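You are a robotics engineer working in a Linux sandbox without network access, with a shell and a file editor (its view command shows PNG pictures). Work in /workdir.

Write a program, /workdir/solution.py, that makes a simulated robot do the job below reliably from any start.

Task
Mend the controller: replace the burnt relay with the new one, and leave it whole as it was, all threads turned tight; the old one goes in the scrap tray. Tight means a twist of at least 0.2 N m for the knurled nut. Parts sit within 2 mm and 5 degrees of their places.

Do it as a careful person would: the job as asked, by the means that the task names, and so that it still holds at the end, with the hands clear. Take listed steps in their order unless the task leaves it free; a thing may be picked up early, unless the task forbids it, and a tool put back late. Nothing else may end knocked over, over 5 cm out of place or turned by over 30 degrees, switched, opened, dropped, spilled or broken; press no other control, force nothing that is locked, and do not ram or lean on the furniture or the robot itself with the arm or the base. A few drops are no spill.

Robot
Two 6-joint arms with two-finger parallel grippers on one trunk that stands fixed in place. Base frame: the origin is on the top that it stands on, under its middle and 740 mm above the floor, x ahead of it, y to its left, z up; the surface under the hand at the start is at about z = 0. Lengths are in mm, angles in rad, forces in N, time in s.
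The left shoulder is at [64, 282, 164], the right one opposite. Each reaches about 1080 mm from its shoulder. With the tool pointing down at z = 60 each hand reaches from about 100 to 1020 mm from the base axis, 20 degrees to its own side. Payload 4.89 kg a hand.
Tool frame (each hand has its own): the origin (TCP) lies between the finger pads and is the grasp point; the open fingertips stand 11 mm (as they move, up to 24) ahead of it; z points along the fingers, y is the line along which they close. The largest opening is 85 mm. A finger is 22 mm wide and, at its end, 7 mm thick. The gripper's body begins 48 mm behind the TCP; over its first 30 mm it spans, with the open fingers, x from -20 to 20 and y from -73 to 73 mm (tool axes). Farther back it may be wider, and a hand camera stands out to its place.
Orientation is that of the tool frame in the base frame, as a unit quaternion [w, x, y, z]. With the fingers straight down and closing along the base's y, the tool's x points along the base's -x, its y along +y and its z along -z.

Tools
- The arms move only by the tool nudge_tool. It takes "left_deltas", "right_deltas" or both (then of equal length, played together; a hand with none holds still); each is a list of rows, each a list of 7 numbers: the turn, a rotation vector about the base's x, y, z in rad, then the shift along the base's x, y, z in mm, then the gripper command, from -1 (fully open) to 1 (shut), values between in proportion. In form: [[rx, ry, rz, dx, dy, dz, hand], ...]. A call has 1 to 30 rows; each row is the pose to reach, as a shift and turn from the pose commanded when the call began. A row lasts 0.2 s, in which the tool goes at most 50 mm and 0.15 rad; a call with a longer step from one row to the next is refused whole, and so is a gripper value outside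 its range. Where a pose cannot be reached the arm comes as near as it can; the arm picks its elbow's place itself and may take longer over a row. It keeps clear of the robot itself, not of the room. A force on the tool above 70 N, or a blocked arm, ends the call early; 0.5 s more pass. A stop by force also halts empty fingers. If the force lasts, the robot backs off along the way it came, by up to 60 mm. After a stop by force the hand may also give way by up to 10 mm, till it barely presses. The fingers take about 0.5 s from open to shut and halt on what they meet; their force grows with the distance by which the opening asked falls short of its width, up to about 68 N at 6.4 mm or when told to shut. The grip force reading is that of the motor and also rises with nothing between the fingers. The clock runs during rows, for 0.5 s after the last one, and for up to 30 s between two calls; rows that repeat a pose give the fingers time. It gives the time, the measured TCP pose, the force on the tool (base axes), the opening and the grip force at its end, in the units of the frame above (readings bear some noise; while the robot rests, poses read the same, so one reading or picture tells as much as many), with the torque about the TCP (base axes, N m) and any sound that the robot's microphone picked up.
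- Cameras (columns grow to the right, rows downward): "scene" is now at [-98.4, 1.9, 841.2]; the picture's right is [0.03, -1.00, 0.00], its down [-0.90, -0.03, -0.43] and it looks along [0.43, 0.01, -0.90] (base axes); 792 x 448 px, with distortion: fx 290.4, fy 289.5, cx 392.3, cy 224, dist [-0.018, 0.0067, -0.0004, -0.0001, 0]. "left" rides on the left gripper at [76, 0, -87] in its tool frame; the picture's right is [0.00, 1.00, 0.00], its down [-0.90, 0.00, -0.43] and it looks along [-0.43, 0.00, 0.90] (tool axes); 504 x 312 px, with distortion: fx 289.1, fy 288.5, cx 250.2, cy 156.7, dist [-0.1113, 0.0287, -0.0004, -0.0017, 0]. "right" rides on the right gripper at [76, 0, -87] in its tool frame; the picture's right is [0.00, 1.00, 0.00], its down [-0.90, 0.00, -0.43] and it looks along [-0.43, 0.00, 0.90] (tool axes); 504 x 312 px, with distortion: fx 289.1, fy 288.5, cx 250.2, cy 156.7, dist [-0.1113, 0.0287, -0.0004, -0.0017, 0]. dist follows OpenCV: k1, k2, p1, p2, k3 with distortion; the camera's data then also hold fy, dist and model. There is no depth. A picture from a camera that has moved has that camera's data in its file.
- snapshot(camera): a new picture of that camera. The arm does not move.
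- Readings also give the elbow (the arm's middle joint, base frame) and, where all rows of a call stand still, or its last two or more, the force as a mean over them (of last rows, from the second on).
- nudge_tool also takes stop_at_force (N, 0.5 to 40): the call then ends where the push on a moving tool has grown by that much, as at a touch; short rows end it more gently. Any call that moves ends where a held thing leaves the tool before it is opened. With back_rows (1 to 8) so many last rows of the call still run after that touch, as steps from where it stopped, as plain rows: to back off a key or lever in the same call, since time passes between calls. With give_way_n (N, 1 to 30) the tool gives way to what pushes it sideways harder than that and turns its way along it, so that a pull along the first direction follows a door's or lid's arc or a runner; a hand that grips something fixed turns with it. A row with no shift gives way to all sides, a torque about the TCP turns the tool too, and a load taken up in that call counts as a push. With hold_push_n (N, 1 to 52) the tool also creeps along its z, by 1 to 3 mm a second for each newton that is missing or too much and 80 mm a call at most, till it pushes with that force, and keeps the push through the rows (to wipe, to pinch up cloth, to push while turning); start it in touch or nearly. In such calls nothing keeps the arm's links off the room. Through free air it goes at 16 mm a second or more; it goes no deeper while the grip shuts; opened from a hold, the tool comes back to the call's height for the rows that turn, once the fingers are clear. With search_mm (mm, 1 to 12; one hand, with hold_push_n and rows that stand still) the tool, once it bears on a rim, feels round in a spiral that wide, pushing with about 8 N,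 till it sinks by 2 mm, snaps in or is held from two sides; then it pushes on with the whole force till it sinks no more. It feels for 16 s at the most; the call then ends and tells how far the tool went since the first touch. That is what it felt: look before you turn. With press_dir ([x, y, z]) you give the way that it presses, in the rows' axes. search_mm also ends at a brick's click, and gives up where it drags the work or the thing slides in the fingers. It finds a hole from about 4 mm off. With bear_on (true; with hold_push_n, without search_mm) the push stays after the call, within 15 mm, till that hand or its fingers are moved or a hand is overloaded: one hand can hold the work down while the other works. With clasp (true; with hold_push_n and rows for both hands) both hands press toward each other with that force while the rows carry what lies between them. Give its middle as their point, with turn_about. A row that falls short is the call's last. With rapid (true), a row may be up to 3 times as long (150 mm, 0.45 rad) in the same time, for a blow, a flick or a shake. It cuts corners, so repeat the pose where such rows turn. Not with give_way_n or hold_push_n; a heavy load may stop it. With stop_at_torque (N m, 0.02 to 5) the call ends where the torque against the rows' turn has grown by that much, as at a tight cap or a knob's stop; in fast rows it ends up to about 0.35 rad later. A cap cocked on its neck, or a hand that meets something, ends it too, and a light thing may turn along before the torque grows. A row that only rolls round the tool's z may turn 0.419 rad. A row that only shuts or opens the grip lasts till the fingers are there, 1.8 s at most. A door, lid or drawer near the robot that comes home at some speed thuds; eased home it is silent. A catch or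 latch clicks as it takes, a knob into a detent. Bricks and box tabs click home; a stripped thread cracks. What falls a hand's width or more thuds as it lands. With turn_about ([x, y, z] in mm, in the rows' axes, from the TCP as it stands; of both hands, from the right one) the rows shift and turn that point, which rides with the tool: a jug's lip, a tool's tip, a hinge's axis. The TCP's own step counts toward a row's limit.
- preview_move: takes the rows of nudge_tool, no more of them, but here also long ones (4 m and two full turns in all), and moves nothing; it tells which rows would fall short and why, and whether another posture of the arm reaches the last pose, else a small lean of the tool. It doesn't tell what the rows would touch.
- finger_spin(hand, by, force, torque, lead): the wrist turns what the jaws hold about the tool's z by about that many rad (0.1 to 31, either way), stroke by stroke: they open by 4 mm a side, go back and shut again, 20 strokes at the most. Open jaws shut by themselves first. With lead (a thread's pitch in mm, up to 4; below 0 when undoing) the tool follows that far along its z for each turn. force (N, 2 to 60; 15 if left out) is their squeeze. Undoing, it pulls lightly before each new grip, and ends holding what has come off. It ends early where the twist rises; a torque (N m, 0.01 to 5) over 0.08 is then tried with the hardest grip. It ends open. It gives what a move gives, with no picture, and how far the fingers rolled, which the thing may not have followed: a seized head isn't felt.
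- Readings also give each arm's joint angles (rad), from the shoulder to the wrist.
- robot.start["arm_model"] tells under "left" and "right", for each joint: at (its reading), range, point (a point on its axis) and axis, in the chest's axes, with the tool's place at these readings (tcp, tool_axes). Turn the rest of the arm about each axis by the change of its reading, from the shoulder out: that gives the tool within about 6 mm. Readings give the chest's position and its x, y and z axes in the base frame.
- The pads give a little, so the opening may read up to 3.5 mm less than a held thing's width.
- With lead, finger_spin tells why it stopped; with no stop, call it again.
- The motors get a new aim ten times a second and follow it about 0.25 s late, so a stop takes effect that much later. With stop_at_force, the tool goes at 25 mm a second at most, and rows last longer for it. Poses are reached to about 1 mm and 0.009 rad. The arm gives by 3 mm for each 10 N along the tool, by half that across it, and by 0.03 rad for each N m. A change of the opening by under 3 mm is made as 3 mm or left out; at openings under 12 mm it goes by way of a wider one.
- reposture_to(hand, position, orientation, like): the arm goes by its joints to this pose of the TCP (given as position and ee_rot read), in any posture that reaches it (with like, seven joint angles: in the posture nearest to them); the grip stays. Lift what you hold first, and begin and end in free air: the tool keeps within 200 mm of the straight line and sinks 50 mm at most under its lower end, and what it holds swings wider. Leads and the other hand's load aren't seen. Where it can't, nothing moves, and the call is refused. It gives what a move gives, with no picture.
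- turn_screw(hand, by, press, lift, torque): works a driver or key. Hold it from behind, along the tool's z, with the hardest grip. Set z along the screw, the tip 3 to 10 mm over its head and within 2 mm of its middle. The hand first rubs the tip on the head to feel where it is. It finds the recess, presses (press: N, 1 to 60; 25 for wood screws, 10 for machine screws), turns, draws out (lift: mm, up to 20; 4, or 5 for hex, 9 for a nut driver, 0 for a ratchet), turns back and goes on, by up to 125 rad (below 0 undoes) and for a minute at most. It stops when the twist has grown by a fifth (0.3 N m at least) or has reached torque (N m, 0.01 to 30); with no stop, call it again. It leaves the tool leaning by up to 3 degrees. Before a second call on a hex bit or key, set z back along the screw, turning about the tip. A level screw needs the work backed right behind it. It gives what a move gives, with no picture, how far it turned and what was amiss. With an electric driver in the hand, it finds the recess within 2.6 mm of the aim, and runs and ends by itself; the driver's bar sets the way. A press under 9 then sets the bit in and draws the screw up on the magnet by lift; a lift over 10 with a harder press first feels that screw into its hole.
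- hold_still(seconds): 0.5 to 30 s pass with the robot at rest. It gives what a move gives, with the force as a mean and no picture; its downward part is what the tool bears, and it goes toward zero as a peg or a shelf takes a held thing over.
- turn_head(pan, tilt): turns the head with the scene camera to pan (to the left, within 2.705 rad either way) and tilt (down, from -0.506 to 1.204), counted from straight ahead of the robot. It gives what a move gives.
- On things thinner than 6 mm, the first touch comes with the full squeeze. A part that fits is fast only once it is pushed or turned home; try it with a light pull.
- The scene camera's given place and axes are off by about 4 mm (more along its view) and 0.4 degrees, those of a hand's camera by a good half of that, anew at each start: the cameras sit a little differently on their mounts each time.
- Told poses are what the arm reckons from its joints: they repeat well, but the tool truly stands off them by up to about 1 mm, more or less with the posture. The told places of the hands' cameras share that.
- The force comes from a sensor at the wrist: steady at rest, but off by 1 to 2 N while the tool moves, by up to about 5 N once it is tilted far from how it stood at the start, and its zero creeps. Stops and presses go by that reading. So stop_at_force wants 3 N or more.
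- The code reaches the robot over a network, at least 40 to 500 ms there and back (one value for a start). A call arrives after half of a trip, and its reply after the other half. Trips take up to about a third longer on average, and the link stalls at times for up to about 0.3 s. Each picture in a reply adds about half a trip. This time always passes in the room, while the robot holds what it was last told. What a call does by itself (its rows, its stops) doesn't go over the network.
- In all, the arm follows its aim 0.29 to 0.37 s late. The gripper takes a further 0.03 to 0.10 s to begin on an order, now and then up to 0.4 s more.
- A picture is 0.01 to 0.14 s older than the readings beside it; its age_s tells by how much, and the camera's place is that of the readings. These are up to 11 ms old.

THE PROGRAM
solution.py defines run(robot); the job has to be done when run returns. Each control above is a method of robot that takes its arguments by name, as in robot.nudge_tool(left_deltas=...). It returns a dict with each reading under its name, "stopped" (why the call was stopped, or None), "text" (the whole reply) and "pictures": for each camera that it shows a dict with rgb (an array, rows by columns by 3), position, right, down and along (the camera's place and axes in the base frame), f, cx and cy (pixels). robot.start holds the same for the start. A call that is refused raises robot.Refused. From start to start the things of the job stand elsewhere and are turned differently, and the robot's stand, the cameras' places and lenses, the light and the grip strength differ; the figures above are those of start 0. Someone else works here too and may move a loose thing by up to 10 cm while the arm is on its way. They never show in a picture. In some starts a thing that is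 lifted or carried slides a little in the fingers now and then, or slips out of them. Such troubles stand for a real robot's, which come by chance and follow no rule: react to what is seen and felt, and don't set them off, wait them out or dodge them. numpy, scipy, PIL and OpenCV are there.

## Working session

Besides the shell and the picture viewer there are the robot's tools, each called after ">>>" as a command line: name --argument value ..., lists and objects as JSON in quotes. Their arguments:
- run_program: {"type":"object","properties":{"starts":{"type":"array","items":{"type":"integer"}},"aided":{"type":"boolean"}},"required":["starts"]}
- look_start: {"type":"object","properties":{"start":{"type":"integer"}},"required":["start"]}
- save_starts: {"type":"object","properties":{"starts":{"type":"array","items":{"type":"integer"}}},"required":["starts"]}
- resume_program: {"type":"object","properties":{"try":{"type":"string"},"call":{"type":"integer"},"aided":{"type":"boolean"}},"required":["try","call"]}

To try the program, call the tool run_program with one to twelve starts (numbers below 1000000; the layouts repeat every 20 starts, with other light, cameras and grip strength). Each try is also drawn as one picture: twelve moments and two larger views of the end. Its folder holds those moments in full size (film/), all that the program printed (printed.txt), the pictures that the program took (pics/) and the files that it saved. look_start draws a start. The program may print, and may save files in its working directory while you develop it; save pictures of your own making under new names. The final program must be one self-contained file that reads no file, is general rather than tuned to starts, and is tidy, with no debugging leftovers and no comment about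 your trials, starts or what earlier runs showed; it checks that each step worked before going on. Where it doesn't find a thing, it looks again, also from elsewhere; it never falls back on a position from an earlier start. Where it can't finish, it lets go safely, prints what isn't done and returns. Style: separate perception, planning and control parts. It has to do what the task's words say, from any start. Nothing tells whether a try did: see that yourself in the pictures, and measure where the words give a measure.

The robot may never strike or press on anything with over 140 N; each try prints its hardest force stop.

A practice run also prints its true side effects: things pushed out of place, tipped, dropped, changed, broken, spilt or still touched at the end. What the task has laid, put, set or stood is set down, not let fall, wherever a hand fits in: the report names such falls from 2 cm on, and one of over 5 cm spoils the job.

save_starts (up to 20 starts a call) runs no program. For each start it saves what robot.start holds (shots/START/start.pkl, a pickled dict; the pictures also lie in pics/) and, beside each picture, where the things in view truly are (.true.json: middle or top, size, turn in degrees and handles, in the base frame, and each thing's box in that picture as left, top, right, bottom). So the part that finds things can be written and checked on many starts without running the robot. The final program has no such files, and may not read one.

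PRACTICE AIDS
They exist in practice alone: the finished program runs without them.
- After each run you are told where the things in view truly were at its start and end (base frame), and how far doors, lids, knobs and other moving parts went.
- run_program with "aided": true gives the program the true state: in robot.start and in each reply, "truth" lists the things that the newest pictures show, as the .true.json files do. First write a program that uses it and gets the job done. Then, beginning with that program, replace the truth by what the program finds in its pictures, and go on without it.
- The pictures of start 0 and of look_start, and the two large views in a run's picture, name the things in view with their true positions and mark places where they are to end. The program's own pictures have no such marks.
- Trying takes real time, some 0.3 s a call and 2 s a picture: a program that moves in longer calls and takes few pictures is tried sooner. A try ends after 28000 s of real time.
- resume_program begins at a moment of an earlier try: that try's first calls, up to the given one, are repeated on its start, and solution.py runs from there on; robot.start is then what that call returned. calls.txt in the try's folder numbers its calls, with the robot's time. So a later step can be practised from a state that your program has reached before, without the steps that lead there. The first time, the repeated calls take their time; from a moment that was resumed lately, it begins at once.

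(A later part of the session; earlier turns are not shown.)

```bash
cd /workdir; cat dev/src/c_view.py dev/src/d_find.py
```

```text
# ======================================================================================
# Perception
# ======================================================================================

EDGE_CONTRAST = 2.5
LEVEL = (8, 8, 0, 0, 0, 10 * DEG)       # the freedom of a part that rests on a known floor
ANYHOW = (4, 4, 4, 10 * DEG, 10 * DEG, 10 * DEG)


class View:
    """A picture with its camera's pose, split into the colour classes that the job needs."""

    def __init__(self, picture, mount_error=None, tool=None, opening=None):
        camera = shift(*picture["position"])
        camera[:3, :3] = np.array([picture[key] for key in ("right", "down", "along")]).T
        self.told_camera = camera
        self.camera = camera if mount_error is None else camera @ mount_error
        self.tool = tool
        self.focal = np.array([picture["f"], picture.get("fy", picture["f"])])
        self.middle = np.array([picture["cx"], picture["cy"]])
        self.distortion = np.array(picture.get("dist", np.zeros(5)), float)

        self.rgb = cv2.GaussianBlur(np.asarray(picture["rgb"], np.float32), (0, 0), 0.7)
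        red, green, blue = cv2.split(self.rgb)
        hue, saturation, value = cv2.split(cv2.cvtColor(self.rgb, cv2.COLOR_RGB2HSV))
        self.channels = {"light": (red + 2 * green + blue) / 4, "red": red, "warm": red - blue,
                         "dark": -red, "gold": (red + green) / 2 - blue}
        self.clear = np.ones(hue.shape, bool) if tool is None else ~self._fingers(opening)
        self.mat = self.clear & (abs(hue - 152) < 24) & (saturation > 0.33) & (value > 35)
        self.red = self.clear & (abs(hue - 180) > 166) & (saturation > 0.38) & (value > 45)
        self.yellow = self.clear & (abs(hue - 43) < 19) & (saturation > 0.45) & (value > 50)
        self.blue = self.clear & (abs(hue - 225) < 20) & (saturation > 0.45) & (value > 45)
        self.gold = self.yellow | self.clear & (red > 235) & (green > 215)
        lightness = value / (np.median(value[self.mat]) if self.mat.any() else 150)
        self.grey = self.clear & (lightness < 1.05) & ~(self.mat | self.red | self.yellow | self.blue)
        # The parts' sides mirror the mat: yellow and gold ones stay short of blue, grey ones dark.
        brass = self.yellow | (blue < green / 2 - 4) & (red < 1.6 * green)
        dark = np.where(self.grey, 2.2 - 2 * lightness, self.mat * (3 - 6 * lightness)).clip(0, 1)
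        in_tray = ndimage.binary_fill_holes(self.red) & ~self.red
        self.likeness = {"yellow": 1.0 * brass, "gold": np.maximum(brass, 0.7 * self.gold),
                         "grey": np.maximum(dark, in_tray)}

    def project(self, points, camera=None):
        """The pixels (column, row) of points given in the base frame."""
        local = carried(inv(self.camera if camera is None else camera), points)
        depth = np.maximum(local[..., 2], 1.0)
        x, y = np.clip(local[..., 0] / depth, -2, 2), np.clip(local[..., 1] / depth, -2, 2)
        k1, k2, p1, p2, k3 = self.distortion
        r = x * x + y * y
        radial = 1 + r * (k1 + r * (k2 + r * k3))
        bent = np.stack([x * radial + 2 * p1 * x * y + p2 * (r + 2 * x * x),
                         y * radial + 2 * p2 * x * y + p1 * (r + 2 * y * y)], axis=-1)
        return bent * self.focal + self.middle

    def rays(self, pixels):
        bent = (np.reshape(pixels, (-1, 1, 2)) - self.middle) / self.focal
        flat = cv2.undistortPoints(bent, np.eye(3), self.distortion)[:, 0]
        rays = np.c_[flat, np.ones(len(flat))] @ self.camera[:3, :3].T
        return rays / length(rays)[:, None]

    def on_level(self, pixels, height):
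        """Where the pixels' rays meet the level plane at that height."""
        rays, eye = self.rays(pixels), place_of(self.camera)
        return eye + rays * (height - eye[2]) / np.minimum(rays[:, 2:], -0.05)

    def read(self, image, pixels):
        """The image's values at the pixels; 0 outside of the picture."""
        where = [pixels[..., 1], pixels[..., 0]]
        return ndimage.map_coordinates(image.astype(np.float32, copy=False), where, order=1)

    def share(self, mask, points):
        """Which share of the points in clear view falls on the mask."""
        pixels = self.project(points)
        return self.read(mask, pixels).sum() / max(self.read(self.clear, pixels).sum(), 1.0)

    def silhouette(self, points):
        """The mask of what the convex body with these corners covers."""
        ring = cv2.convexHull(self.project(points).round().astype(np.int32))
        return cv2.fillConvexPoly(np.zeros(self.rgb.shape[:2], np.uint8), ring, 1)

    def _fingers(self, opening):
        mask = np.zeros(self.rgb.shape[:2], np.uint8)
        half, tip = opening / 2, fingertip(opening)
        finger = np.r_[corners((-12, 12), (half - 1, half + 12), [tip + 1]),
                       corners((-15, 15), (half - 1, half + 32), [tip - 48])]
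        links = corners((-20, 20), (half - 1, 80), (tip - 48, -48))
        for part, side in itertools.product((finger, links), (-1, 1)):
            mask |= self.silhouette(carried(self.tool, part * [1, side, 1]))
        return cv2.dilate(mask, np.ones((5, 5), np.uint8)) > 0


def match_edges(view, outline, pose, reach):
    """Seek the picture's edges up to `reach` pixels from an outline that is laid over it.

    Gives the matched points of the outline, their normals and the found pixels, and how many
    points were in view.
    """
    local = carried(inv(view.camera) @ pose, outline.points)
    flat = (local[:, :2] / np.maximum(local[:, 2:], 20.0) * view.focal).astype(np.float32)
    ring = cv2.convexHull(flat, returnPoints=False)[:, 0]
    counts = np.clip(length(flat[np.roll(ring, -1)] - flat[ring]) / 4, 1, 24).astype(int)
    side = np.repeat(np.arange(len(ring)), counts)
    first, last = outline.points[ring[side]], outline.points[np.roll(ring, -1)[side]]
    points = first + (last - first) * np.concatenate([(np.arange(n) + 0.5) / n for n in counts])[:, None]

    pixels = view.project(carried(pose, points))
    along = view.project(carried(pose, points + 0.01 * (last - first))) - pixels
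    normals = np.c_[along[:, 1], -along[:, 0]] / (length(along)[:, None] + 1e-12)
    offsets = np.arange(-reach - 1.0, reach + 1.25, 0.5)
    lines = pixels[:, None] + offsets[None, :, None] * normals[:, None]
    clear = view.read(view.clear, lines) > 0.99
    if outline.channel:
        profile = view.read(view.channels[outline.channel], lines)
        fall = profile[:, :-2] - profile[:, 2:]
    else:
        profile = np.stack([view.read(plane, lines) for plane in cv2.split(view.rgb)], axis=-1)
        fall = length(profile[:, :-2] - profile[:, 2:]) / 1.5
    fall = fall * (clear[:, :-2] & clear[:, 2:])
    before, at, after = fall[:, :-2], fall[:, 1:-1], fall[:, 2:]
    peaks = np.where((at >= before) & (at > after) & (at > EDGE_CONTRAST), at, 0)
    best = np.argmax(np.sqrt(peaks) / (1 + (offsets[2:-2] / reach) ** 2), axis=1)
    before, at, after, peak = (a[np.arange(len(best)), best] for a in (before, at, after, peaks))
    offset = offsets[2:-2][best] + 0.25 * (after - before) / np.maximum(2 * at - before - after, 1e-6)

    seen = clear[:, len(offsets) // 2] & (points[:, 2] > outline.lowest)
    if outline.facing is not None:
        to_eye = place_of(inv(pose) @ view.camera) - points
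        seen &= to_eye @ outline.facing > 0.15 * length(to_eye)
    good = seen & (peak > 0)
    return points[good], normals[good], (pixels + offset[:, None] * normals)[good], seen.sum()


def match_all(views, outlines, pose, reach):
    matches, seen = [], 0
    for view in views:
        *found, counts = zip(*(match_edges(view, outline, pose, reach) for outline in outlines))
        matches.append((view, *map(np.concatenate, found)))
        seen += sum(counts)
    return matches, seen


def edge_misses(matches, pose, camera_change=np.eye(4)):
    return np.concatenate([
        ((view.project(carried(pose, points), view.camera @ camera_change) - found) * normals).sum(1)
        for view, points, normals, found in matches])


def small_pose(step):
    return shift(*step[:3]) @ turn(*step[3:])


def robust_step(misses, doubt, scale):
    """The step that makes the misses least; `doubt` is how large each entry may well be."""
    doubt = np.asarray(doubt, float)
    start = misses(0 * doubt)
    slopes = np.array([(misses(1e-3 * row) - start) * 1e3 if row.any() else 0 * start
                       for row in np.diag(doubt)]).T
    step = np.zeros(len(doubt))
    for _ in range(8):
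        weighted = slopes.T / (1 + ((start + slopes @ step) / scale) ** 2) / scale ** 2
        step = -np.linalg.solve(weighted @ slopes + np.eye(len(doubt)), weighted @ start)
    return step * doubt


def fit(views, outlines, guess, doubt, axes=np.eye(4), reaches=(10, 6, 3, 2, 1.5)):
    """Move the guess till its outlines lie on the pictures' edges.

    `doubt` gives the freedom along and about `axes`. Returns the pose and the share of the
    outlines' visible length that found an edge.
    """
    pose = guess
    for reach in reaches:
        matches, seen = match_all(views, outlines, pose, reach)
        frame = moved_to(axes, place_of(pose))
        rest = inv(frame) @ pose
        step = robust_step(lambda s: edge_misses(matches, frame @ small_pose(s) @ rest), doubt, reach / 3)
        pose = frame @ small_pose(step) @ rest
    return pose, (abs(edge_misses(matches, pose)) < 1.0).sum() / max(seen, 12)


def best_fit(views, outlines, guesses, doubt, **options):
    return max((fit(views, outlines, guess, doubt, **options) for guess in guesses), key=lambda entry: entry[1])


def fit_camera_mount(views, outlines, pose):
    """How the camera truly sits on the hand, from views of one level part from several sides."""
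    doubt = [*LEVEL, 3, 3, 3, 0.4 * DEG, 0.4 * DEG, 0.4 * DEG]
    error = np.eye(4)
    for chosen, reach in zip([outlines[:1]] * 3 + [outlines] * 3, (12, 8, 4, 2, 1.5, 1.5)):
        matches, seen = match_all(views, chosen, pose, reach)
        step = robust_step(lambda s: edge_misses(matches, pose @ small_pose(s[:6]), small_pose(s[6:])),
                           doubt, reach / 3)
        pose, error = pose @ small_pose(step[:6]), error @ small_pose(step[6:])
        for view in views:
            view.camera = view.told_camera @ error
    return error, pose, (abs(edge_misses(matches, pose)) < 1.0).sum() / max(seen, 12)


def plan_view(view, image, middle, radius, cell):
    """The image as seen from straight above, on the level through `middle`; [i, j] is x, y."""
    steps = np.arange(-radius, radius + cell / 2, cell)
    points = middle + np.stack(np.meshgrid(steps, steps, [0.0], indexing="ij"), axis=-1)[:, :, 0]
    return view.read(image, view.project(points)), points


def sightings(view, colour, size, middle, radius, most=4):
    """Poses on the level through `middle` at which a patch of that colour and size shows."""
    cell = max(min(size) / 14, radius / 200)
    patch, points = plan_view(view, getattr(view, colour), middle, radius + max(size) / 2, cell)
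    clear, _ = plan_view(view, view.clear, middle, radius + max(size) / 2, cell)
    patch += 0.5 * (1 - clear)
    half = int(np.hypot(*size) / 2 / cell) + 5
    x, y = np.mgrid[-half:half + 1, -half:half + 1] * cell
    yaws = np.arange(0, np.pi / 2 if size[0] == size[1] else np.pi, min(size) / max(size) / 6 + 2 * DEG)
    scores = []
    for yaw in yaws:
        outside = np.maximum(abs(x * np.cos(yaw) + y * np.sin(yaw)) - size[0] / 2,
                             abs(y * np.cos(yaw) - x * np.sin(yaw)) - size[1] / 2) / cell
        inner, ring = outside < -0.5, abs(outside - 2) < 1.5
        scores.append(cv2.filter2D(patch, -1, (inner / inner.sum() - 0.5 * ring / ring.sum()).astype(np.float32)))
    best, best_yaw = np.max(scores, axis=0), yaws[np.argmax(scores, axis=0)]
    best[length(points - middle) > radius] = 0
    poses = []
    while len(poses) < most and best.max() > 0.55:
        peak = np.unravel_index(best.argmax(), best.shape)
        poses.append(shift(*points[peak]) @ turn(z=best_yaw[peak]))
        best[length(points - points[peak]) < 0.6 * max(size)] = 0
    return poses


def find_controller(view):
    """The closed controller's rough pose: two gold nuts on a dark lid, with the mat around it."""
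    labels, count = ndimage.label(view.gold)
    middles = ndimage.center_of_mass(view.gold, labels, range(1, count + 1))
    spots = [view.on_level(middle[::-1], NUT_SEAT + 7)[0]
             for middle, area in zip(middles, np.bincount(labels.ravel())[1:]) if area > 15]
    best, best_score = None, 1.2
    for right, left in itertools.combinations(sorted(spots, key=lambda spot: spot[1]), 2):
        misfit = abs(length(left - right) - np.ptp(STUD_YS))
        if misfit < 10:
            pose = shift(*(right + left)[:2] / 2) @ turn(z=bearing(left - right) - np.pi / 2)
            lid = view.share(view.grey, carried(pose, corners((-32, 32), range(-75, 76, 15), [71])))
            score = lid + view.share(view.mat, carried(pose, circle(150))) - misfit / 40
            if score > best_score:
                best, best_score = pose, score
    return best


def slid(part, pose, scale=1):
    """Guesses along a part's length, which its long edges leave open."""
    return [pose @ shift(y=n * scale * part.size[1] / 60) for n in (0, -1, 1, -2, 2, -3, 3)]


def find_level(view, part, near, radius):
    """Likely poses of a part that rests the right way up on the mat, with their edge shares."""
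    found = []
    for guess in sightings(view, part.colour, part.size[:2], np.array([*near[:2], part.size[2]]), radius):
        pose, _ = fit([view], part.outlines[:1], guess @ shift(z=-part.size[2] / 2), LEVEL, reaches=(14, 8, 4, 2))
        found.append(best_fit([view], part.outlines, slid(part, pose), LEVEL, reaches=(3, 2, 1.5)))
    return found


def label_match(view, pose):
    """How much the relay's top looks like its label, 40A, written along the relay's -y."""
    label = np.zeros((112, 112), np.uint8)
    for stroke in ([(32, 72), (32, 40), (14, 64), (38, 64)], [(72, 72), (85, 40), (98, 72)], [(76, 64), (94, 64)]):
        cv2.polylines(label, [np.array(stroke)], False, 255, 6)
    cv2.ellipse(label, (54, 56), (9, 16), 0, 0, 360, 255, 6)
    label = cv2.GaussianBlur(label, (0, 0), 2.5)[6:-6:2, 6:-6:2]
    row, column = np.mgrid[6:106:2, 6:106:2]
    points = np.stack([14 - row / 4, 14 - column / 4, 13 + 0 * row], axis=-1)
    top = view.read(view.channels["light"], view.project(carried(pose, points)))
    return np.corrcoef(top.ravel() + 1e-6 * row.ravel(), label.ravel())[0, 1]


def top_warmth(view, pose):
    """Red less blue, all over a relay's top."""
    top = corners(range(-10, 11), range(-10, 11), [13])
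    return view.read(view.channels["warm"], view.project(carried(pose, top)))


def scorch(view, pose):
    """How plainly a relay's top shows the orange ring of a burn."""
    return np.percentile(top_warmth(view, pose), 90) / 80


def top_match(view, pose):
    return max(3 * (label_match(view, pose) - 0.3), scorch(view, pose) - 0.4)


def find_burnt(view, relays):
    """The scorched relay, or None, and its seat. The relays' labels read away from the blue one."""
    burnt = max(relays, key=lambda relay: scorch(view, relay.pose))
    blue = min(relays, key=lambda relay: top_warmth(view, relay.pose).mean())
    return burnt if scorch(view, burnt.pose) > 0.3 else None, burnt.seat @ turn(z=np.pi * (blue.seat[1, 3] < 0))


def pin_match(view, pose):
    """How plainly gold pins show where this pose has them; two of the four may be hidden."""
    gold = view.channels["gold"]
    pins = view.read(gold, view.project(carried(pose, PINS))).reshape(4, -1).mean(axis=1)
    around = view.read(gold, view.project(place_of(pose) + circle(26)))
    return (np.sort(pins)[-2] + pins.mean() - 2 * np.median(around)) / 80


def find_relay(view, part, near, radius):
    """Likely poses of a relay on the mat, on whichever face it rests, with their edge shares."""
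    found = []
    for top in sightings(view, part.colour, (28, 28), np.array([*near[:2], 28]), radius):
        middle = view.project(place_of(top))
        guesses = [moved_to(top @ turn(z=yaw * DEG), view.on_level(middle, height)[0])
                   for height in (14, 21) for yaw in (0, -30, 30)]
        cube, share = best_fit([view], part.outlines[:1], guesses, LEVEL, reaches=(12, 8, 5, 3))
        if share < 0.4:
            continue
        options = []
        for quarter, (tilt, roll) in itertools.product(range(4), ((0, 0), (1, 0), (1, 1), (2, 0))):
            attitude = cube @ turn(z=quarter * np.pi / 2) @ turn(x=tilt * np.pi / 2) @ turn(z=roll * np.pi / 2)
            height = part.resting(attitude, 0, 0)[2, 3]
            pose = moved_to(attitude, view.on_level(view.project(place_of(cube)), height)[0])
            pose, _ = fit([view], part.outlines[:1], pose, LEVEL, reaches=(3,))
            options.append((pin_match(view, pose) if tilt else top_match(view, pose), pose))
        evidence, pose = max(options, key=lambda option: option[0])
        pose, share = fit([view], part.outlines, pose, LEVEL, reaches=(3, 2, 1.5))
        found.append((pose, share if evidence > 0.25 else share / 2))
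    return found


def surface_samples(points, count, random):
    """Points spread over the convex body with these corners, and their normals."""
    hull = ConvexHull(points)
    facets = points[hull.simplices]
    areas = length(np.cross(facets[:, 1] - facets[:, 0], facets[:, 2] - facets[:, 0]))
    chosen = np.searchsorted(areas.cumsum(), (np.arange(count) + 0.5) * areas.sum() / count)
    weights = random.dirichlet([0.6] * 3, count)
    return (weights[..., None] * facets[chosen]).sum(axis=1), hull.equations[chosen, :3]


def colour_fits(views, masks, part, near, possible):
    """Poses of any tilt in which the part's surface falls on the masks, with scores, the best first."""
    def fill(points):
        return np.mean([view.read(mask, view.project(points)) for view, mask in zip(views, masks)], axis=0)

    random = np.random.default_rng(0)
    probes, normals = surface_samples(part.shell[0].points, 90, random)
    steps = np.arange(-200, 200, 5)
    grid = corners(near[0] + steps, near[1] + steps, range(5, 115, 5))
    odds = (fill(grid) * possible(grid)).clip(0.01) ** 4
    places = random.choice(grid, 600, p=odds / odds.sum())
    turns = Rotation.from_quat(random.normal(size=(len(places), 4))).as_matrix()
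    scores = np.full(len(places), -np.inf)
    for spread in np.geomspace(0.8, 0.04, 70):
        new_places = places + random.normal(size=places.shape) * spread * max(part.size) / 6
        new_turns = Rotation.from_rotvec(random.normal(size=places.shape) * spread).as_matrix() @ turns
        points = new_places[:, None] + probes @ new_turns.transpose(0, 2, 1)
        upward = 0.15 + (new_turns[:, 2] @ normals.T).clip(-0.1)
        new_scores = np.average(fill(points), 1, upward) + 0.02 * points[..., 2].min(axis=1).clip(None, 0)
        better = (new_scores > scores) & possible(new_places)
        places[better], turns[better], scores[better] = new_places[better], new_turns[better], new_scores[better]
        kept = np.argsort(-scores)[:max(len(scores) - 10, 200)]
        places, turns, scores = places[kept], turns[kept], scores[kept]
    return [(shift(*place) @ turn(*Rotation.from_matrix(matrix).as_rotvec()), score)
            for place, matrix, score in zip(places, turns, scores)]


def right_way_round(views, part, pose):
    """Of the poses that fill the same room, the one that pins, holes or marks speak for, else the likeliest."""
    def evidence(twin):
        likely = 0.1 * (twin[2, 2] + min(part.lowest(twin) + 2, 0)) - 0.03 * gap(twin, before)[1]
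        if part.legs:
            signs = [pin_match(view, twin) + max(top_match(view, twin), 0) * (twin[2, 2] > 0.5) for view in views]
            return likely + np.sort(signs)[-2:].mean()
        matches, seen = match_all(views, part.shell, twin, 2)
        return likely + ((abs(edge_misses(matches, twin)) < 1.5).sum() - seen / 2) / 50

    before = pose if part.pose is None else part.pose
    middle = part.shell[0].points.mean(axis=0)
    turns = [turn(*vector) for vector in Rotation.create_group("O").as_rotvec()]
    return max((pose @ about(middle, t) for t in turns if np.allclose(abs(carried(t, part.size)), part.size, atol=3)),
               key=evidence)


def find_anyhow(views, part, near, others, possible):
    """The pose of a part that may lie at any height and tilt, from views from several sides, or None."""
    def merit(found):
        covered = [view.clear * view.silhouette(carried(found[0], body[0].points)) for view in views]
        return found[1] + np.mean([(mask * area).sum() / (area.sum() + 1) for mask, area in zip(masks, covered)]) / 2

    masks = [np.float32(view.clear * (view.likeness[part.colour] - 0.4)) for view in views]
    for (view, mask), other in itertools.product(zip(views, masks), others):
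        mask *= 1 - view.silhouette(carried(other.pose, other.shell[0].points))
    rough = []
    for pose, score in colour_fits(views, masks, part, near, possible):
        if score > 0.05 and len(rough) < 9 and sum(gap(pose, other)[0] < 25 for other in rough) < 3:
            rough.append(pose)
    if not rough:
        return None
    guesses = [pose @ turn(y=roll * DEG) for pose in rough for roll in range(0, 180, 30)]
    guesses += [levelled(pose, tops) for pose in rough for tops in (SIDES, [UP])]
    body = [outline for outline in part.shell if not outline.channel]
    reaches = np.geomspace(4 + min(part.size) / 4, 1.5, 6)
    pose, _ = max((fit(views, body, guess, ANYHOW, reaches=reaches) for guess in guesses), key=merit)
    pose, _ = max((fit(views, body, guess, ANYHOW, reaches=(6, 3, 1.5)) for guess in slid(part, pose, 3)), key=merit)
    found = best_fit(views, part.shell, slid(part, right_way_round(views, part, pose)), ANYHOW, reaches=(2, 1.5))
    return found[0] if merit(found) > 0.92 else None


def hints(view, part, near, radius):
    """Places on the mat where a far view shows something of the part's colour and size."""
    side = min(part.size), max(part.size)
    tops = sightings(view, part.colour, side, np.array([*near[:2], part.size[2]]), radius, most=60)
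    around = [view.share(view.mat, carried(top, circle(max(part.size) / 2 + 22))) for top in tops]
    return [place_of(tops[n]) for n in np.argsort(around)[::-1][:3] if around[n] > 0.6]


def find(view, part, near, radius, possible):
    """The pose of a part that lies level on the mat within `radius` of `near`, or None."""
    found = (find_relay if part.legs else find_level)(view, part, near, radius)
    found = [(share, pose) for pose, share in found if share > 0.62 and possible(pose)]
    if not found:
        return None
    pose = max(found, key=lambda entry: entry[0])[1]
    if part.legs or part.pose is None:
        return pose
    return min((pose, pose @ turn(z=np.pi)), key=lambda twin: gap(twin, part.pose)[1])


def find_gripped(view, part, expected):
    """The tool-frame pose of a part that is gripped but still rests where it lay."""
    pose, share = fit([view], part.outlines, view.tool @ expected, (0.2, 0.2, 0, 0, 0, 0.1 * DEG),
                      reaches=(4, 3, 2, 1.5))
    return inv(view.tool) @ pose if share > 0.5 else expected


def find_carried(view, part, expected):
    """The tool-frame pose of a carried part: its weight may have drawn it down, a touch turned it."""
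    best = partial(best_fit, [view], part.outlines, reaches=(6, 4, 2, 1.5))
    pose, share = best([shift(z=-z) @ view.tool @ expected for z in (0, 4, 8, 12)], (0.04, 0.04, 3, 0, 0, 0))
    if share < 0.65:
        guesses = [view.tool @ shift(x, 0, z) @ about((0, 0, 18), turn(y=tilt * DEG)) @ expected
                   for x, z, tilt in corners((0, -5, 5), (0, 5), (0, -10, 10))]
        turned, turned_share = best(guesses, (0.5, 0.05, 0.5, 0, 3 * DEG, 0), axes=view.tool)
        if turned_share > max(share + 0.25, 0.75):
            pose, share = turned, turned_share
    return inv(view.tool) @ pose if share > 0.45 else expected


def sees_in_tray(view, tray, part):
    """Whether the tray's red floor shows all over, save where the part is believed to lie."""
    floor = carried(tray.pose, corners(range(-40, 41, 10), range(-50, 51, 10), [TRAY_FLOOR - tray.size[2] / 2]))
    body = carried(part.pose, corners(*[(-8, 0, 8)] * 3))
    return view.share(view.red, floor) > 0.6 and view.share(view.red, body) < 0.3


def sees_tray(view, tray):
    """Whether red floor shows all round the place where the tray's middle is believed to be."""
    return view.share(view.red, carried(tray.pose, circle(38, z=TRAY_FLOOR - tray.size[2] / 2))) > 0.75
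```

```bash
cd /workdir; cat dev/src/e_plan.py dev/src/f_control.py
```

```text
# ======================================================================================
# Planning
# ======================================================================================

class Arm:
    """What an arm's build implies for a pose of its tool."""

    def __init__(self, model):
        points, axes = np.array(model["point"]), np.array(model["axis"])
        tcp, along = np.array(model["tcp"]), np.array(model["tool_axes"])[2]
        self.foot = points[0, :2]
        self.hand_length = (tcp - points[5]) @ along
        self.offset = (tcp - self.hand_length * along - points[0]) @ axes[1]
        self.roll_limit = model["range"][6][1] - 0.17

    def wrist(self, tool):
        """The wrist's middle, the way from there to the forearm's end and the arm's side."""
        middle = place_of(tool) - self.hand_length * tool[:3, 2]
        out = middle[:2] - self.foot
        heading = bearing(out) - np.arcsin(np.clip(self.offset / length(out), -1, 1))
        side = np.array([-np.sin(heading), np.cos(heading), 0.0])
        back = np.cross(side, tool[:3, 2])
        return middle, back / length(back), -np.sign(self.offset) * side

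    def roll(self, tool):
        """The angle of the last joint, counted anticlockwise as seen from behind the tool."""
        back = self.wrist(tool)[1]
        return np.arctan2(back @ tool[:3, 1], back @ tool[:3, 0])

    def between(self, start, end, step, turn_step):
        """Poses on the straight way, turning the way round that the last joint allows."""
        way = place_of(end) - place_of(start)
        lean = swing(start[:3, 2], end[:3, 2])
        unrolled = moved_to(turn(*lean) @ start, place_of(end))
        twist = self.roll(start) + wrapped(self.roll(unrolled) - self.roll(start)) - self.roll(end)
        count = int(max(length(way) / step, np.hypot(length(lean), twist) / turn_step)) + 1
        return [moved_to(turn(*lean * t) @ start @ turn(z=twist * t), place_of(start) + way * t)
                for t in np.arange(1, count + 1) / count]

    def suits(self, tool):
        """Whether the pose is well within reach and keeps the wrist off the robot's mast."""
        middle = self.wrist(tool)[0][:2]
        return (275 < length(middle - self.foot) < 790 and length(middle) > 165
                and abs(self.roll(tool)) <= self.roll_limit + 0.02)

    def bulk(self, tool, opening):
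        """Points that fill the hand and the wrist."""
        half, tip = opening / 2, fingertip(opening)
        jaw = filled([((-11, 11), (half, half + 11), (tip - 38, tip)),
                      ((-14, 14), (half, half + 30), (tip - 70, tip - 44))])
        middle, back, side = self.wrist(tool)
        joints = [JOINT + middle + 100 * back + aside * side for aside in (0, 127)]
        return np.concatenate([carried(tool, np.r_[jaw, jaw * [1, -1, 1], HAND_BODY]), *joints])


def filled(boxes, spacing=18):
    return np.concatenate([corners(*(np.linspace(a, b, int((b - a) / spacing) + 2) for a, b in box))
                           for box in boxes])


def finger_ends(tool, opening):
    half, tip = opening / 2, fingertip(opening)
    return carried(tool, filled([((-11, 11), (y, y + 8), (tip - 30, tip)) for y in (half, -half - 8)], 7))


def off_the_mat(tool, opening):
    """The tool, raised as far as its fingers need to clear the mat."""
    return shift(z=max(1 - finger_ends(tool, opening)[:, 2].min(), 0)) @ tool


HAND_BODY = filled([((-20, 20), (-73, 73), (-78, -48)), ((-36, 36), (-36, 36), (-290, -95)),
                    ((-57, -32), (-18, 18), (-120, -81)), ((32, 96), (-21, 21), (-113, -81))])
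JOINT = filled([((-50, 50), (-50, 50), (-50, 50))], 40)
TALLEST = 280.0
HOVER = 60.0                                    # from where a part is looked at before it is taken
HELPER_ROOM = (-75, 75), (-200, 0), (0, 1)      # beside the controller, kept free for the second hand
MOST_LEAN = 46 * DEG
LEAN_COST = 200.0


class Bench:
    """A height map of the bench: what pictures have not shown to be bare mat counts as occupied."""

    CELL = 5.0
    CORNER = np.array([-150.0, -700.0])

    def __init__(self, parts, left_foot, right_foot):
        self.cells = self.CORNER + self.CELL * np.moveaxis(np.mgrid[:200, :300], 0, -1)
        self.unknown = np.full(self.cells.shape[:2], TALLEST)
        self.back = self.cells[..., 0].max()        # posts and rails stand behind the mat's far edge
        self.parts = parts
        self.controller = None
        # what it costs to put something down in a cell: the hands are cramped close to the robot
        self.awkward = sum(12 * np.maximum(radius - length(self.cells - middle), 0)
                           for middle, radius in ((left_foot, 315), (right_foot, 335), ((0, 0), 205)))
        self.awkward += 12 * np.maximum(110 - self.cells[..., 0], 0)

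    def avoid(self, pose):
        """Note that a part could not be taken from here."""
        self.awkward += 400 * (length(self.cells - pose[:2, 3]) < 50)

    def carve(self, view):
        """Nothing stands where the mat shows through."""
        mat = view.mat.astype(np.float32)
        for level in np.r_[0:100:8, 100:TALLEST:20]:
            higher = self.unknown > level
            points = np.c_[self.cells[higher], np.full(higher.sum(), level)]
            self.unknown[higher] = np.where(view.read(mat, view.project(points)) > 0.5, level, self.unknown[higher])
        bands, _ = ndimage.label((self.unknown == 0).sum(axis=1) * self.CELL > 60)
        if bands.any():
            self.back = self.cells[bands == np.bincount(bands)[1:].argmax() + 1, 0, 0].max()

    def explain(self, pose, box, margin):
        """Forget the unknown bulk around something that is now known."""
        (x0, x1), (y0, y1), (z0, z1) = box
        wider = (x0 - margin, x1 + margin), (y0 - margin, y1 + margin), (z0 - margin, z1 + margin)
        self.unknown[self._footprint(pose, wider)] = 0

    def _index(self, points):
        index = np.round((np.asarray(points)[..., :2] - self.CORNER) / self.CELL).astype(int)
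        return tuple(np.moveaxis(np.clip(index, 0, np.array(self.unknown.shape) - 1), -1, 0))

    def _footprint(self, pose, box):
        rows, columns = self._index(carried(pose, corners(*box)))
        mask = np.zeros(self.unknown.shape, np.uint8)
        return cv2.fillConvexPoly(mask, cv2.convexHull(np.c_[columns, rows].astype(np.int32)), 1) > 0

    def _solids(self, without):
        solids = [] if self.controller is None else [(self.controller, box) for box in OPEN_CONTROLLER]
        return solids + [(part.pose, box) for part in self.parts if part is not without and part.pose is not None
                         for box in part.bulk or [part.box()]]

    def heights(self, without=None):
        """Unknown things are taken to rise straight up to a bin's height, and from there to lean back."""
        heights = np.pad(ndimage.median_filter(self.unknown, 3)[1:-1, 1:-1], 1, constant_values=TALLEST)
        heights = np.minimum(heights, 80 + 2 * self.CELL * ndimage.distance_transform_edt(heights > 0))
        for pose, box in self._solids(without):
            heights = np.maximum(heights, self._footprint(pose, box) * carried(pose, corners(*box))[:, 2].max())
        return ndimage.maximum_filter(heights, 3)

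    def intrusion(self, heights, points, margin):
        """How deep the points reach into what stands on the bench, or nearer to it than the margin."""
        below = heights[self._index(points)]
        return max(0.0, (below + np.where(below > 0, margin, 0) - points[:, 2]).max())

    def crowding(self, points, without):
        """How deep the points reach into the sides of known things, or nearer to them than 2 mm."""
        depth = -2.0
        for pose, box in self._solids(without):
            local, (low, high) = carried(inv(pose), points), np.transpose(box)
            depth = max(depth, np.minimum(local - low, high - local).min(axis=1).max())
        return depth + 2

    def open_at(self, place):
        """Whether a part could lie here, rather than be printed on something that stands here."""
        return np.median(self.unknown[self._index(place + circle(45))]) < 20

    def was_clear(self, places):
        """Whether nothing unknown stood at these places, so that a part can have fallen there."""
        return ndimage.maximum_filter(self.unknown, 5)[self._index(places)] < places[..., 2]

    def free_places(self, part, attitudes, near):
        """Poses in which the part can be set on the bare mat, the handiest first."""
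        taken = (self.heights(part) > 0) | self._footprint(self.controller, HELPER_ROOM)
        room = ndimage.distance_transform_edt(~taken) * self.CELL
        spots = self.cells[::4, ::4][room[::4, ::4] > 25]
        places = []
        for cost, attitude in attitudes:
            origin = part.resting(attitude, 0, 0)
            outline = carried(origin, filled([part.box()], 30))[:, :2]
            clearance = room[self._index(spots[:, None] + outline)].min(axis=1)
            costs = (cost + length(spots - near[:2]) + 8 * np.maximum(40 - clearance, 0)
                     + self.awkward[self._index(spots)])
            places += [(c, shift(*spot) @ origin) for c, spot in zip(costs[clearance > 12], spots[clearance > 12])]
        return cheapest_first(places)

    def overreach(self, arm, tool):
        """By how much the arm comes too near to the bench's back."""
        return max(arm.bulk(tool, 85)[:, 0].max() + 30 - self.back, 0)

    def allows(self, arm, tool):
        return arm.suits(tool) and not self.overreach(arm, tool @ shift(z=-HOVER))

    def kept_clear(self, arm, tool):
        """The pose, moved so that the wrist keeps off the robot itself and the bench's back."""
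        for middle, radius in ((np.zeros(2), 175), (arm.foot, 285)):
            out = arm.wrist(tool)[0][:2] - middle
            tool = shift(*out * max(radius / length(out) - 1, 0)) @ tool
        return shift(x=-self.overreach(arm, tool)) @ tool

    def route(self, arm, start, goal, opening, load=None, load_pose=None):
        """Way points that lead up, across and down, as low as is safe."""
        heights = ndimage.maximum_filter(self.heights(load), 5)
        across = [self.kept_clear(arm, pose) for pose in arm.between(start, goal, 40, 0.28)[:-1]]
        best = None
        for level in np.arange(max(start[2, 3], min(goal[2, 3], 200)), 400, 15):
            way = [shift(z=max(level - pose[2, 3], 0)) @ pose for pose in (start, *across, goal)]
            points = [arm.bulk(pose, opening) for pose in way]
            if load:
                points += [carried(pose @ load_pose, filled([load.box()])) for pose in way]
            cost = 20 * self.intrusion(heights, np.concatenate(points), 12) + level
            if best is None or cost < best[0]:
                best = cost, way
            if cost == level:
                break
        return (best[1] if best else across) + [goal]


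def cheapest_first(options):
    return [option for _, option in sorted(options, key=lambda entry: entry[0])]


def alike(tool, other):
    """Whether two tool poses put the fingers in much the same places."""
    return gap(tool, other)[0] < 9 and abs(np.diag(inv(tool) @ other)).min() > np.cos(20 * DEG)


def grasp_pose(part, grip, closing, approach, along=0.0):
    tool = shift(*carried(part.pose @ shift(y=along), grip.spot) + approach * (grip.bite - fingertip(grip.width)))
    tool[:3, :3] = np.c_[np.cross(closing, approach), closing, approach]
    return tool


def grasps_from_above(part, grips=None, leans=(0,), plays=(0,)):
    """Grasps with their costs, closing along those of the part's axes that do not stand steeply."""
    grasps = []
    for grip, sign, lean in itertools.product(grips or part.grips, (1, -1), leans):
        closing, handle = sign * part.pose[:3, :3] @ grip.axis, part.pose[:3, :3] @ grip.spot
        if abs(closing[2]) > 0.75:
            continue
        down = closing * closing[2] - UP
        approach = turn(*closing * lean)[:3, :3] @ down / length(down)
        if approach @ handle <= -0.75 * length(handle):
            grasps += [(LEAN_COST * length(swing(approach, -UP)) + abs(along),
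                        grasp_pose(part, grip, closing, approach, along)) for along in {grip.play * n for n in plays}]
    return grasps


def any_grasps(part):
    """Grasps of all kinds; a lean costs as much when the part is laid down as when it is taken."""
    grasps = []
    for cost, tool in grasps_from_above(part, None, np.array([0, 15, -15, 30, -30, 44, -44]) * DEG, (0, 1, -1)):
        later = LEAN_COST * min(length(swing(-tool[:3, 2], part.pose[:3, :3] @ top)) for top in part.tops)
        for x in (0, 6, -6):
            wanted = tool @ shift(x=x)
            grasp = off_the_mat(wanted, part.opening_for(tool))
            grasps.append((np.hypot(cost, later) + 5 * abs(x) + 25 * gap(grasp, wanted)[0], grasp))
    return grasps


def stands(relay):
    return relay.pose[2, 2] > 0.7


def relay_grasps(relay):
    """Grasps that lead on to plugging the relay in.

    A standing relay is taken so that the fingers stay out of the gaps to its neighbours; any other
    half way between its upper face and the one that is to come up next.
    """
    if stands(relay):
        return grasps_from_above(relay, relay.grips[:1])
    faces = [relay.pose[:3, 2]] if relay.pose[2, 2] > -0.7 else [*relay.pose[:3, :2].T, *-relay.pose[:3, :2].T]
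    tools = [grasp_pose(relay, relay.grips[0], np.cross(UP, face), -(UP + face) / np.sqrt(2)) for face in faces]
    return [(0, shift(z=2) @ tool @ shift(z=1.5)) for tool in tools]


def yawed(attitude, count=12, cost=40):
    """The attitude turned about the upright in even steps, with costs for turning."""
    return [(cost * abs(wrapped(yaw)), turn(z=yaw) @ attitude) for yaw in np.arange(count) * 2 * np.pi / count]


def laid_flat(part, tool, load_pose):
    """The attitude nearest to lying flat that a hand can give its load without leaning too far."""
    flat = levelled(tool @ load_pose, part.tops, -tool[:3, 2])
    lean = swing((flat @ inv(load_pose))[:3, 2], -UP)
    return turn(*lean * (1 - MOST_LEAN / max(length(lean), MOST_LEAN))) @ flat


def lookouts(place, height=170, yaws=range(0, 360, 30)):
    """Tool poses, with costs, from which the hand's camera has a clear view of the place."""
    return [(2 * abs(x - 15) + abs(y), shift(place[0], place[1], height) @ turn(z=yaw * DEG) @ DOWN @ shift(x, y))
            for yaw, x, y in corners(yaws, (15, -55, 65), (0, -70, 70, -140, 140))]


# ======================================================================================
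# Control
# ======================================================================================

ROW_TIME = 0.2


class Link:
    """Passes calls to the robot and keeps its newest readings."""

    def __init__(self, robot):
        self.robot = robot
        self.reply = robot.start
        self.hands = [Hand(self, side) for side in ("left", "right")]

    def call(self, name, **arguments):
        try:
            self.reply = getattr(self.robot, name)(**arguments)
        except self.robot.Refused as refusal:
            raise Trouble(f"the robot refused a move: {refusal}") from None
        fell_short = "out of reach" in self.reply["text"]
        if self.reply["stopped"] or fell_short or name != "nudge_tool":
            for hand in self.hands:
                hand.aim = hand.pose
        for hand in self.hands:
            hand.check_load()
        if fell_short:
            raise Blocked("a pose was out of reach")
        return self.reply["stopped"]

    def heard(self, sound):
        return any(line.startswith("heard") and sound in line for line in self.reply["text"].splitlines())

    def picture(self, camera):
        return self.robot.snapshot(camera=camera)["pictures"][camera]


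class Hand:
    """One arm with its gripper and camera."""

    def __init__(self, link, side):
        self.link, self.side = link, side
        self.arm = Arm(link.reply["arm_model"][side])
        self.aim = self.pose                # the pose last asked for
        self.trail = [self.aim]             # the poses of the last move
        self.asked_opening = 85.0
        self.mount_error = np.eye(4)        # of the camera
        self.load = None                    # the part held,
        self.load_pose = None               # its pose in the tool frame
        self.load_width = None              # and the opening that it keeps

    def reading(self, name):
        return np.array(self.link.reply[f"{self.side}_{name}"], float)

    @property
    def pose(self):
        pose = shift(*self.reading("position"))
        pose[:3, :3] = Rotation.from_quat(np.roll(self.reading("ee_rot"), -1)).as_matrix()
        return pose

    @property
    def force(self):
        return self.reading("wrist_force")

    @property
    def opening(self):
        return float(self.reading("gripper_width"))

    def look(self):
        return View(self.link.picture(self.side), self.mount_error, self.pose, self.opening)

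    def check_load(self):
        if self.load and self.opening < self.load_width - 3:
            part, self.load = self.load, None
            part.pose, part.fitted, part.fallen = self.pose @ self.load_pose, False, True
            raise Trouble(f"the {part.name} slipped out of the fingers")

    def _rows(self, poses):
        """The rows for these poses; their rotation vectors run on past a half turn."""
        grip = float(np.clip(1 - 2 * self.asked_opening / 85, -1, 1))
        rows, last = [], np.zeros(3)
        for pose in poses:
            short = turn_of(pose @ inv(self.aim))
            long = short * (1 - 2 * np.pi / max(length(short), 1e-9))
            last = short if length(short - last) <= length(long - last) else long
            rows.append([*map(float, last), *map(float, place_of(pose) - place_of(self.aim)), grip])
        return rows

    def reaches(self, poses):
        """Whether the robot finds that it can go through these poses; nothing moves."""
        route = [self.aim]
        for pose in poses:
            route += self.arm.between(route[-1], pose, 250, 1.2)
        rows = self._rows(route[1:])
        while len(rows) > 30:
            del rows[1:-3:3]
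        try:
            reply = self.link.robot.preview_move(**{f"{self.side}_deltas": rows})
        except self.link.robot.Refused:
            return False
        return "fall short" not in reply["text"]

    def play(self, poses, **options):
        """Go through closely spaced poses. Gives the reason if the robot stops early."""
        while poses:
            batch = list(itertools.takewhile(lambda pose: gap(self.aim, pose)[1] < 2.9, poses[:30]))
            rows, poses, self.aim = self._rows(batch), poses[len(batch):], batch[-1]
            stopped = self.link.call("nudge_tool", **{f"{self.side}_deltas": rows}, **options)
            if stopped:
                return stopped
        return None

    def move(self, *targets, speed=200, rest=0, **options):
        """Go straight from target to target. Gives the reason if the robot stops early."""
        poses = [self.aim]
        for target in targets:
            if target is targets[-1] or not np.allclose(target, poses[-1]):
                poses += self.arm.between(poses[-1], target, speed * ROW_TIME, 0.145)
        self.trail = poses
        return self.play(poses[1:] + poses[-1:] * rest, **options)

    def go(self, *targets, **options):
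        """A move through free air. If it is stopped, the hand goes a little way back."""
        stopped = self.move(*targets, **options)
        if stopped:
            reached = np.argmin([np.dot(gap(self.pose, pose), (1, 200)) for pose in self.trail])
            self.move(*self.trail[:max(reached, 1)][:-4:-1], speed=80)
            raise Blocked(f"a move was stopped: {stopped}")

    def settle(self, target, speed=60):
        """A move through free air that ends at rest."""
        self.go(target, speed=speed, rest=2)

    def feel(self, target, force=5, speed=25):
        """Move toward the target; True if a touch ends the move."""
        return bool(self.move(target, speed=speed, stop_at_force=force))

    def lower_onto(self, tool, force=4):
        """Sink till touching, which is expected at this pose; True if it came."""
        return self.feel(shift(z=5) @ tool, force) or self.feel(shift(z=-6) @ tool, force, speed=8)

    def set_opening(self, opening):
        self.asked_opening = opening
        self.move(self.aim)

    def roll(self, angle, rise=0.0, then=(), axis=None, **options):
        """Turn about the upright through `axis` while rising, then go to the further heights."""
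        start = self.aim
        count = int(abs(angle) / 0.41) + 1
        steps = [(angle * n / count, rise * n / count) for n in range(1, count + 1)]
        steps += [(angle, rise + extra) for extra in then]
        axis = place_of(start) if axis is None else axis
        poses = [shift(z=z) @ about(axis, turn(z=a)) @ start for a, z in steps]
        rows, self.aim = self._rows(poses), poses[-1]
        return self.link.call("nudge_tool", **{f"{self.side}_deltas": rows}, **options)
```

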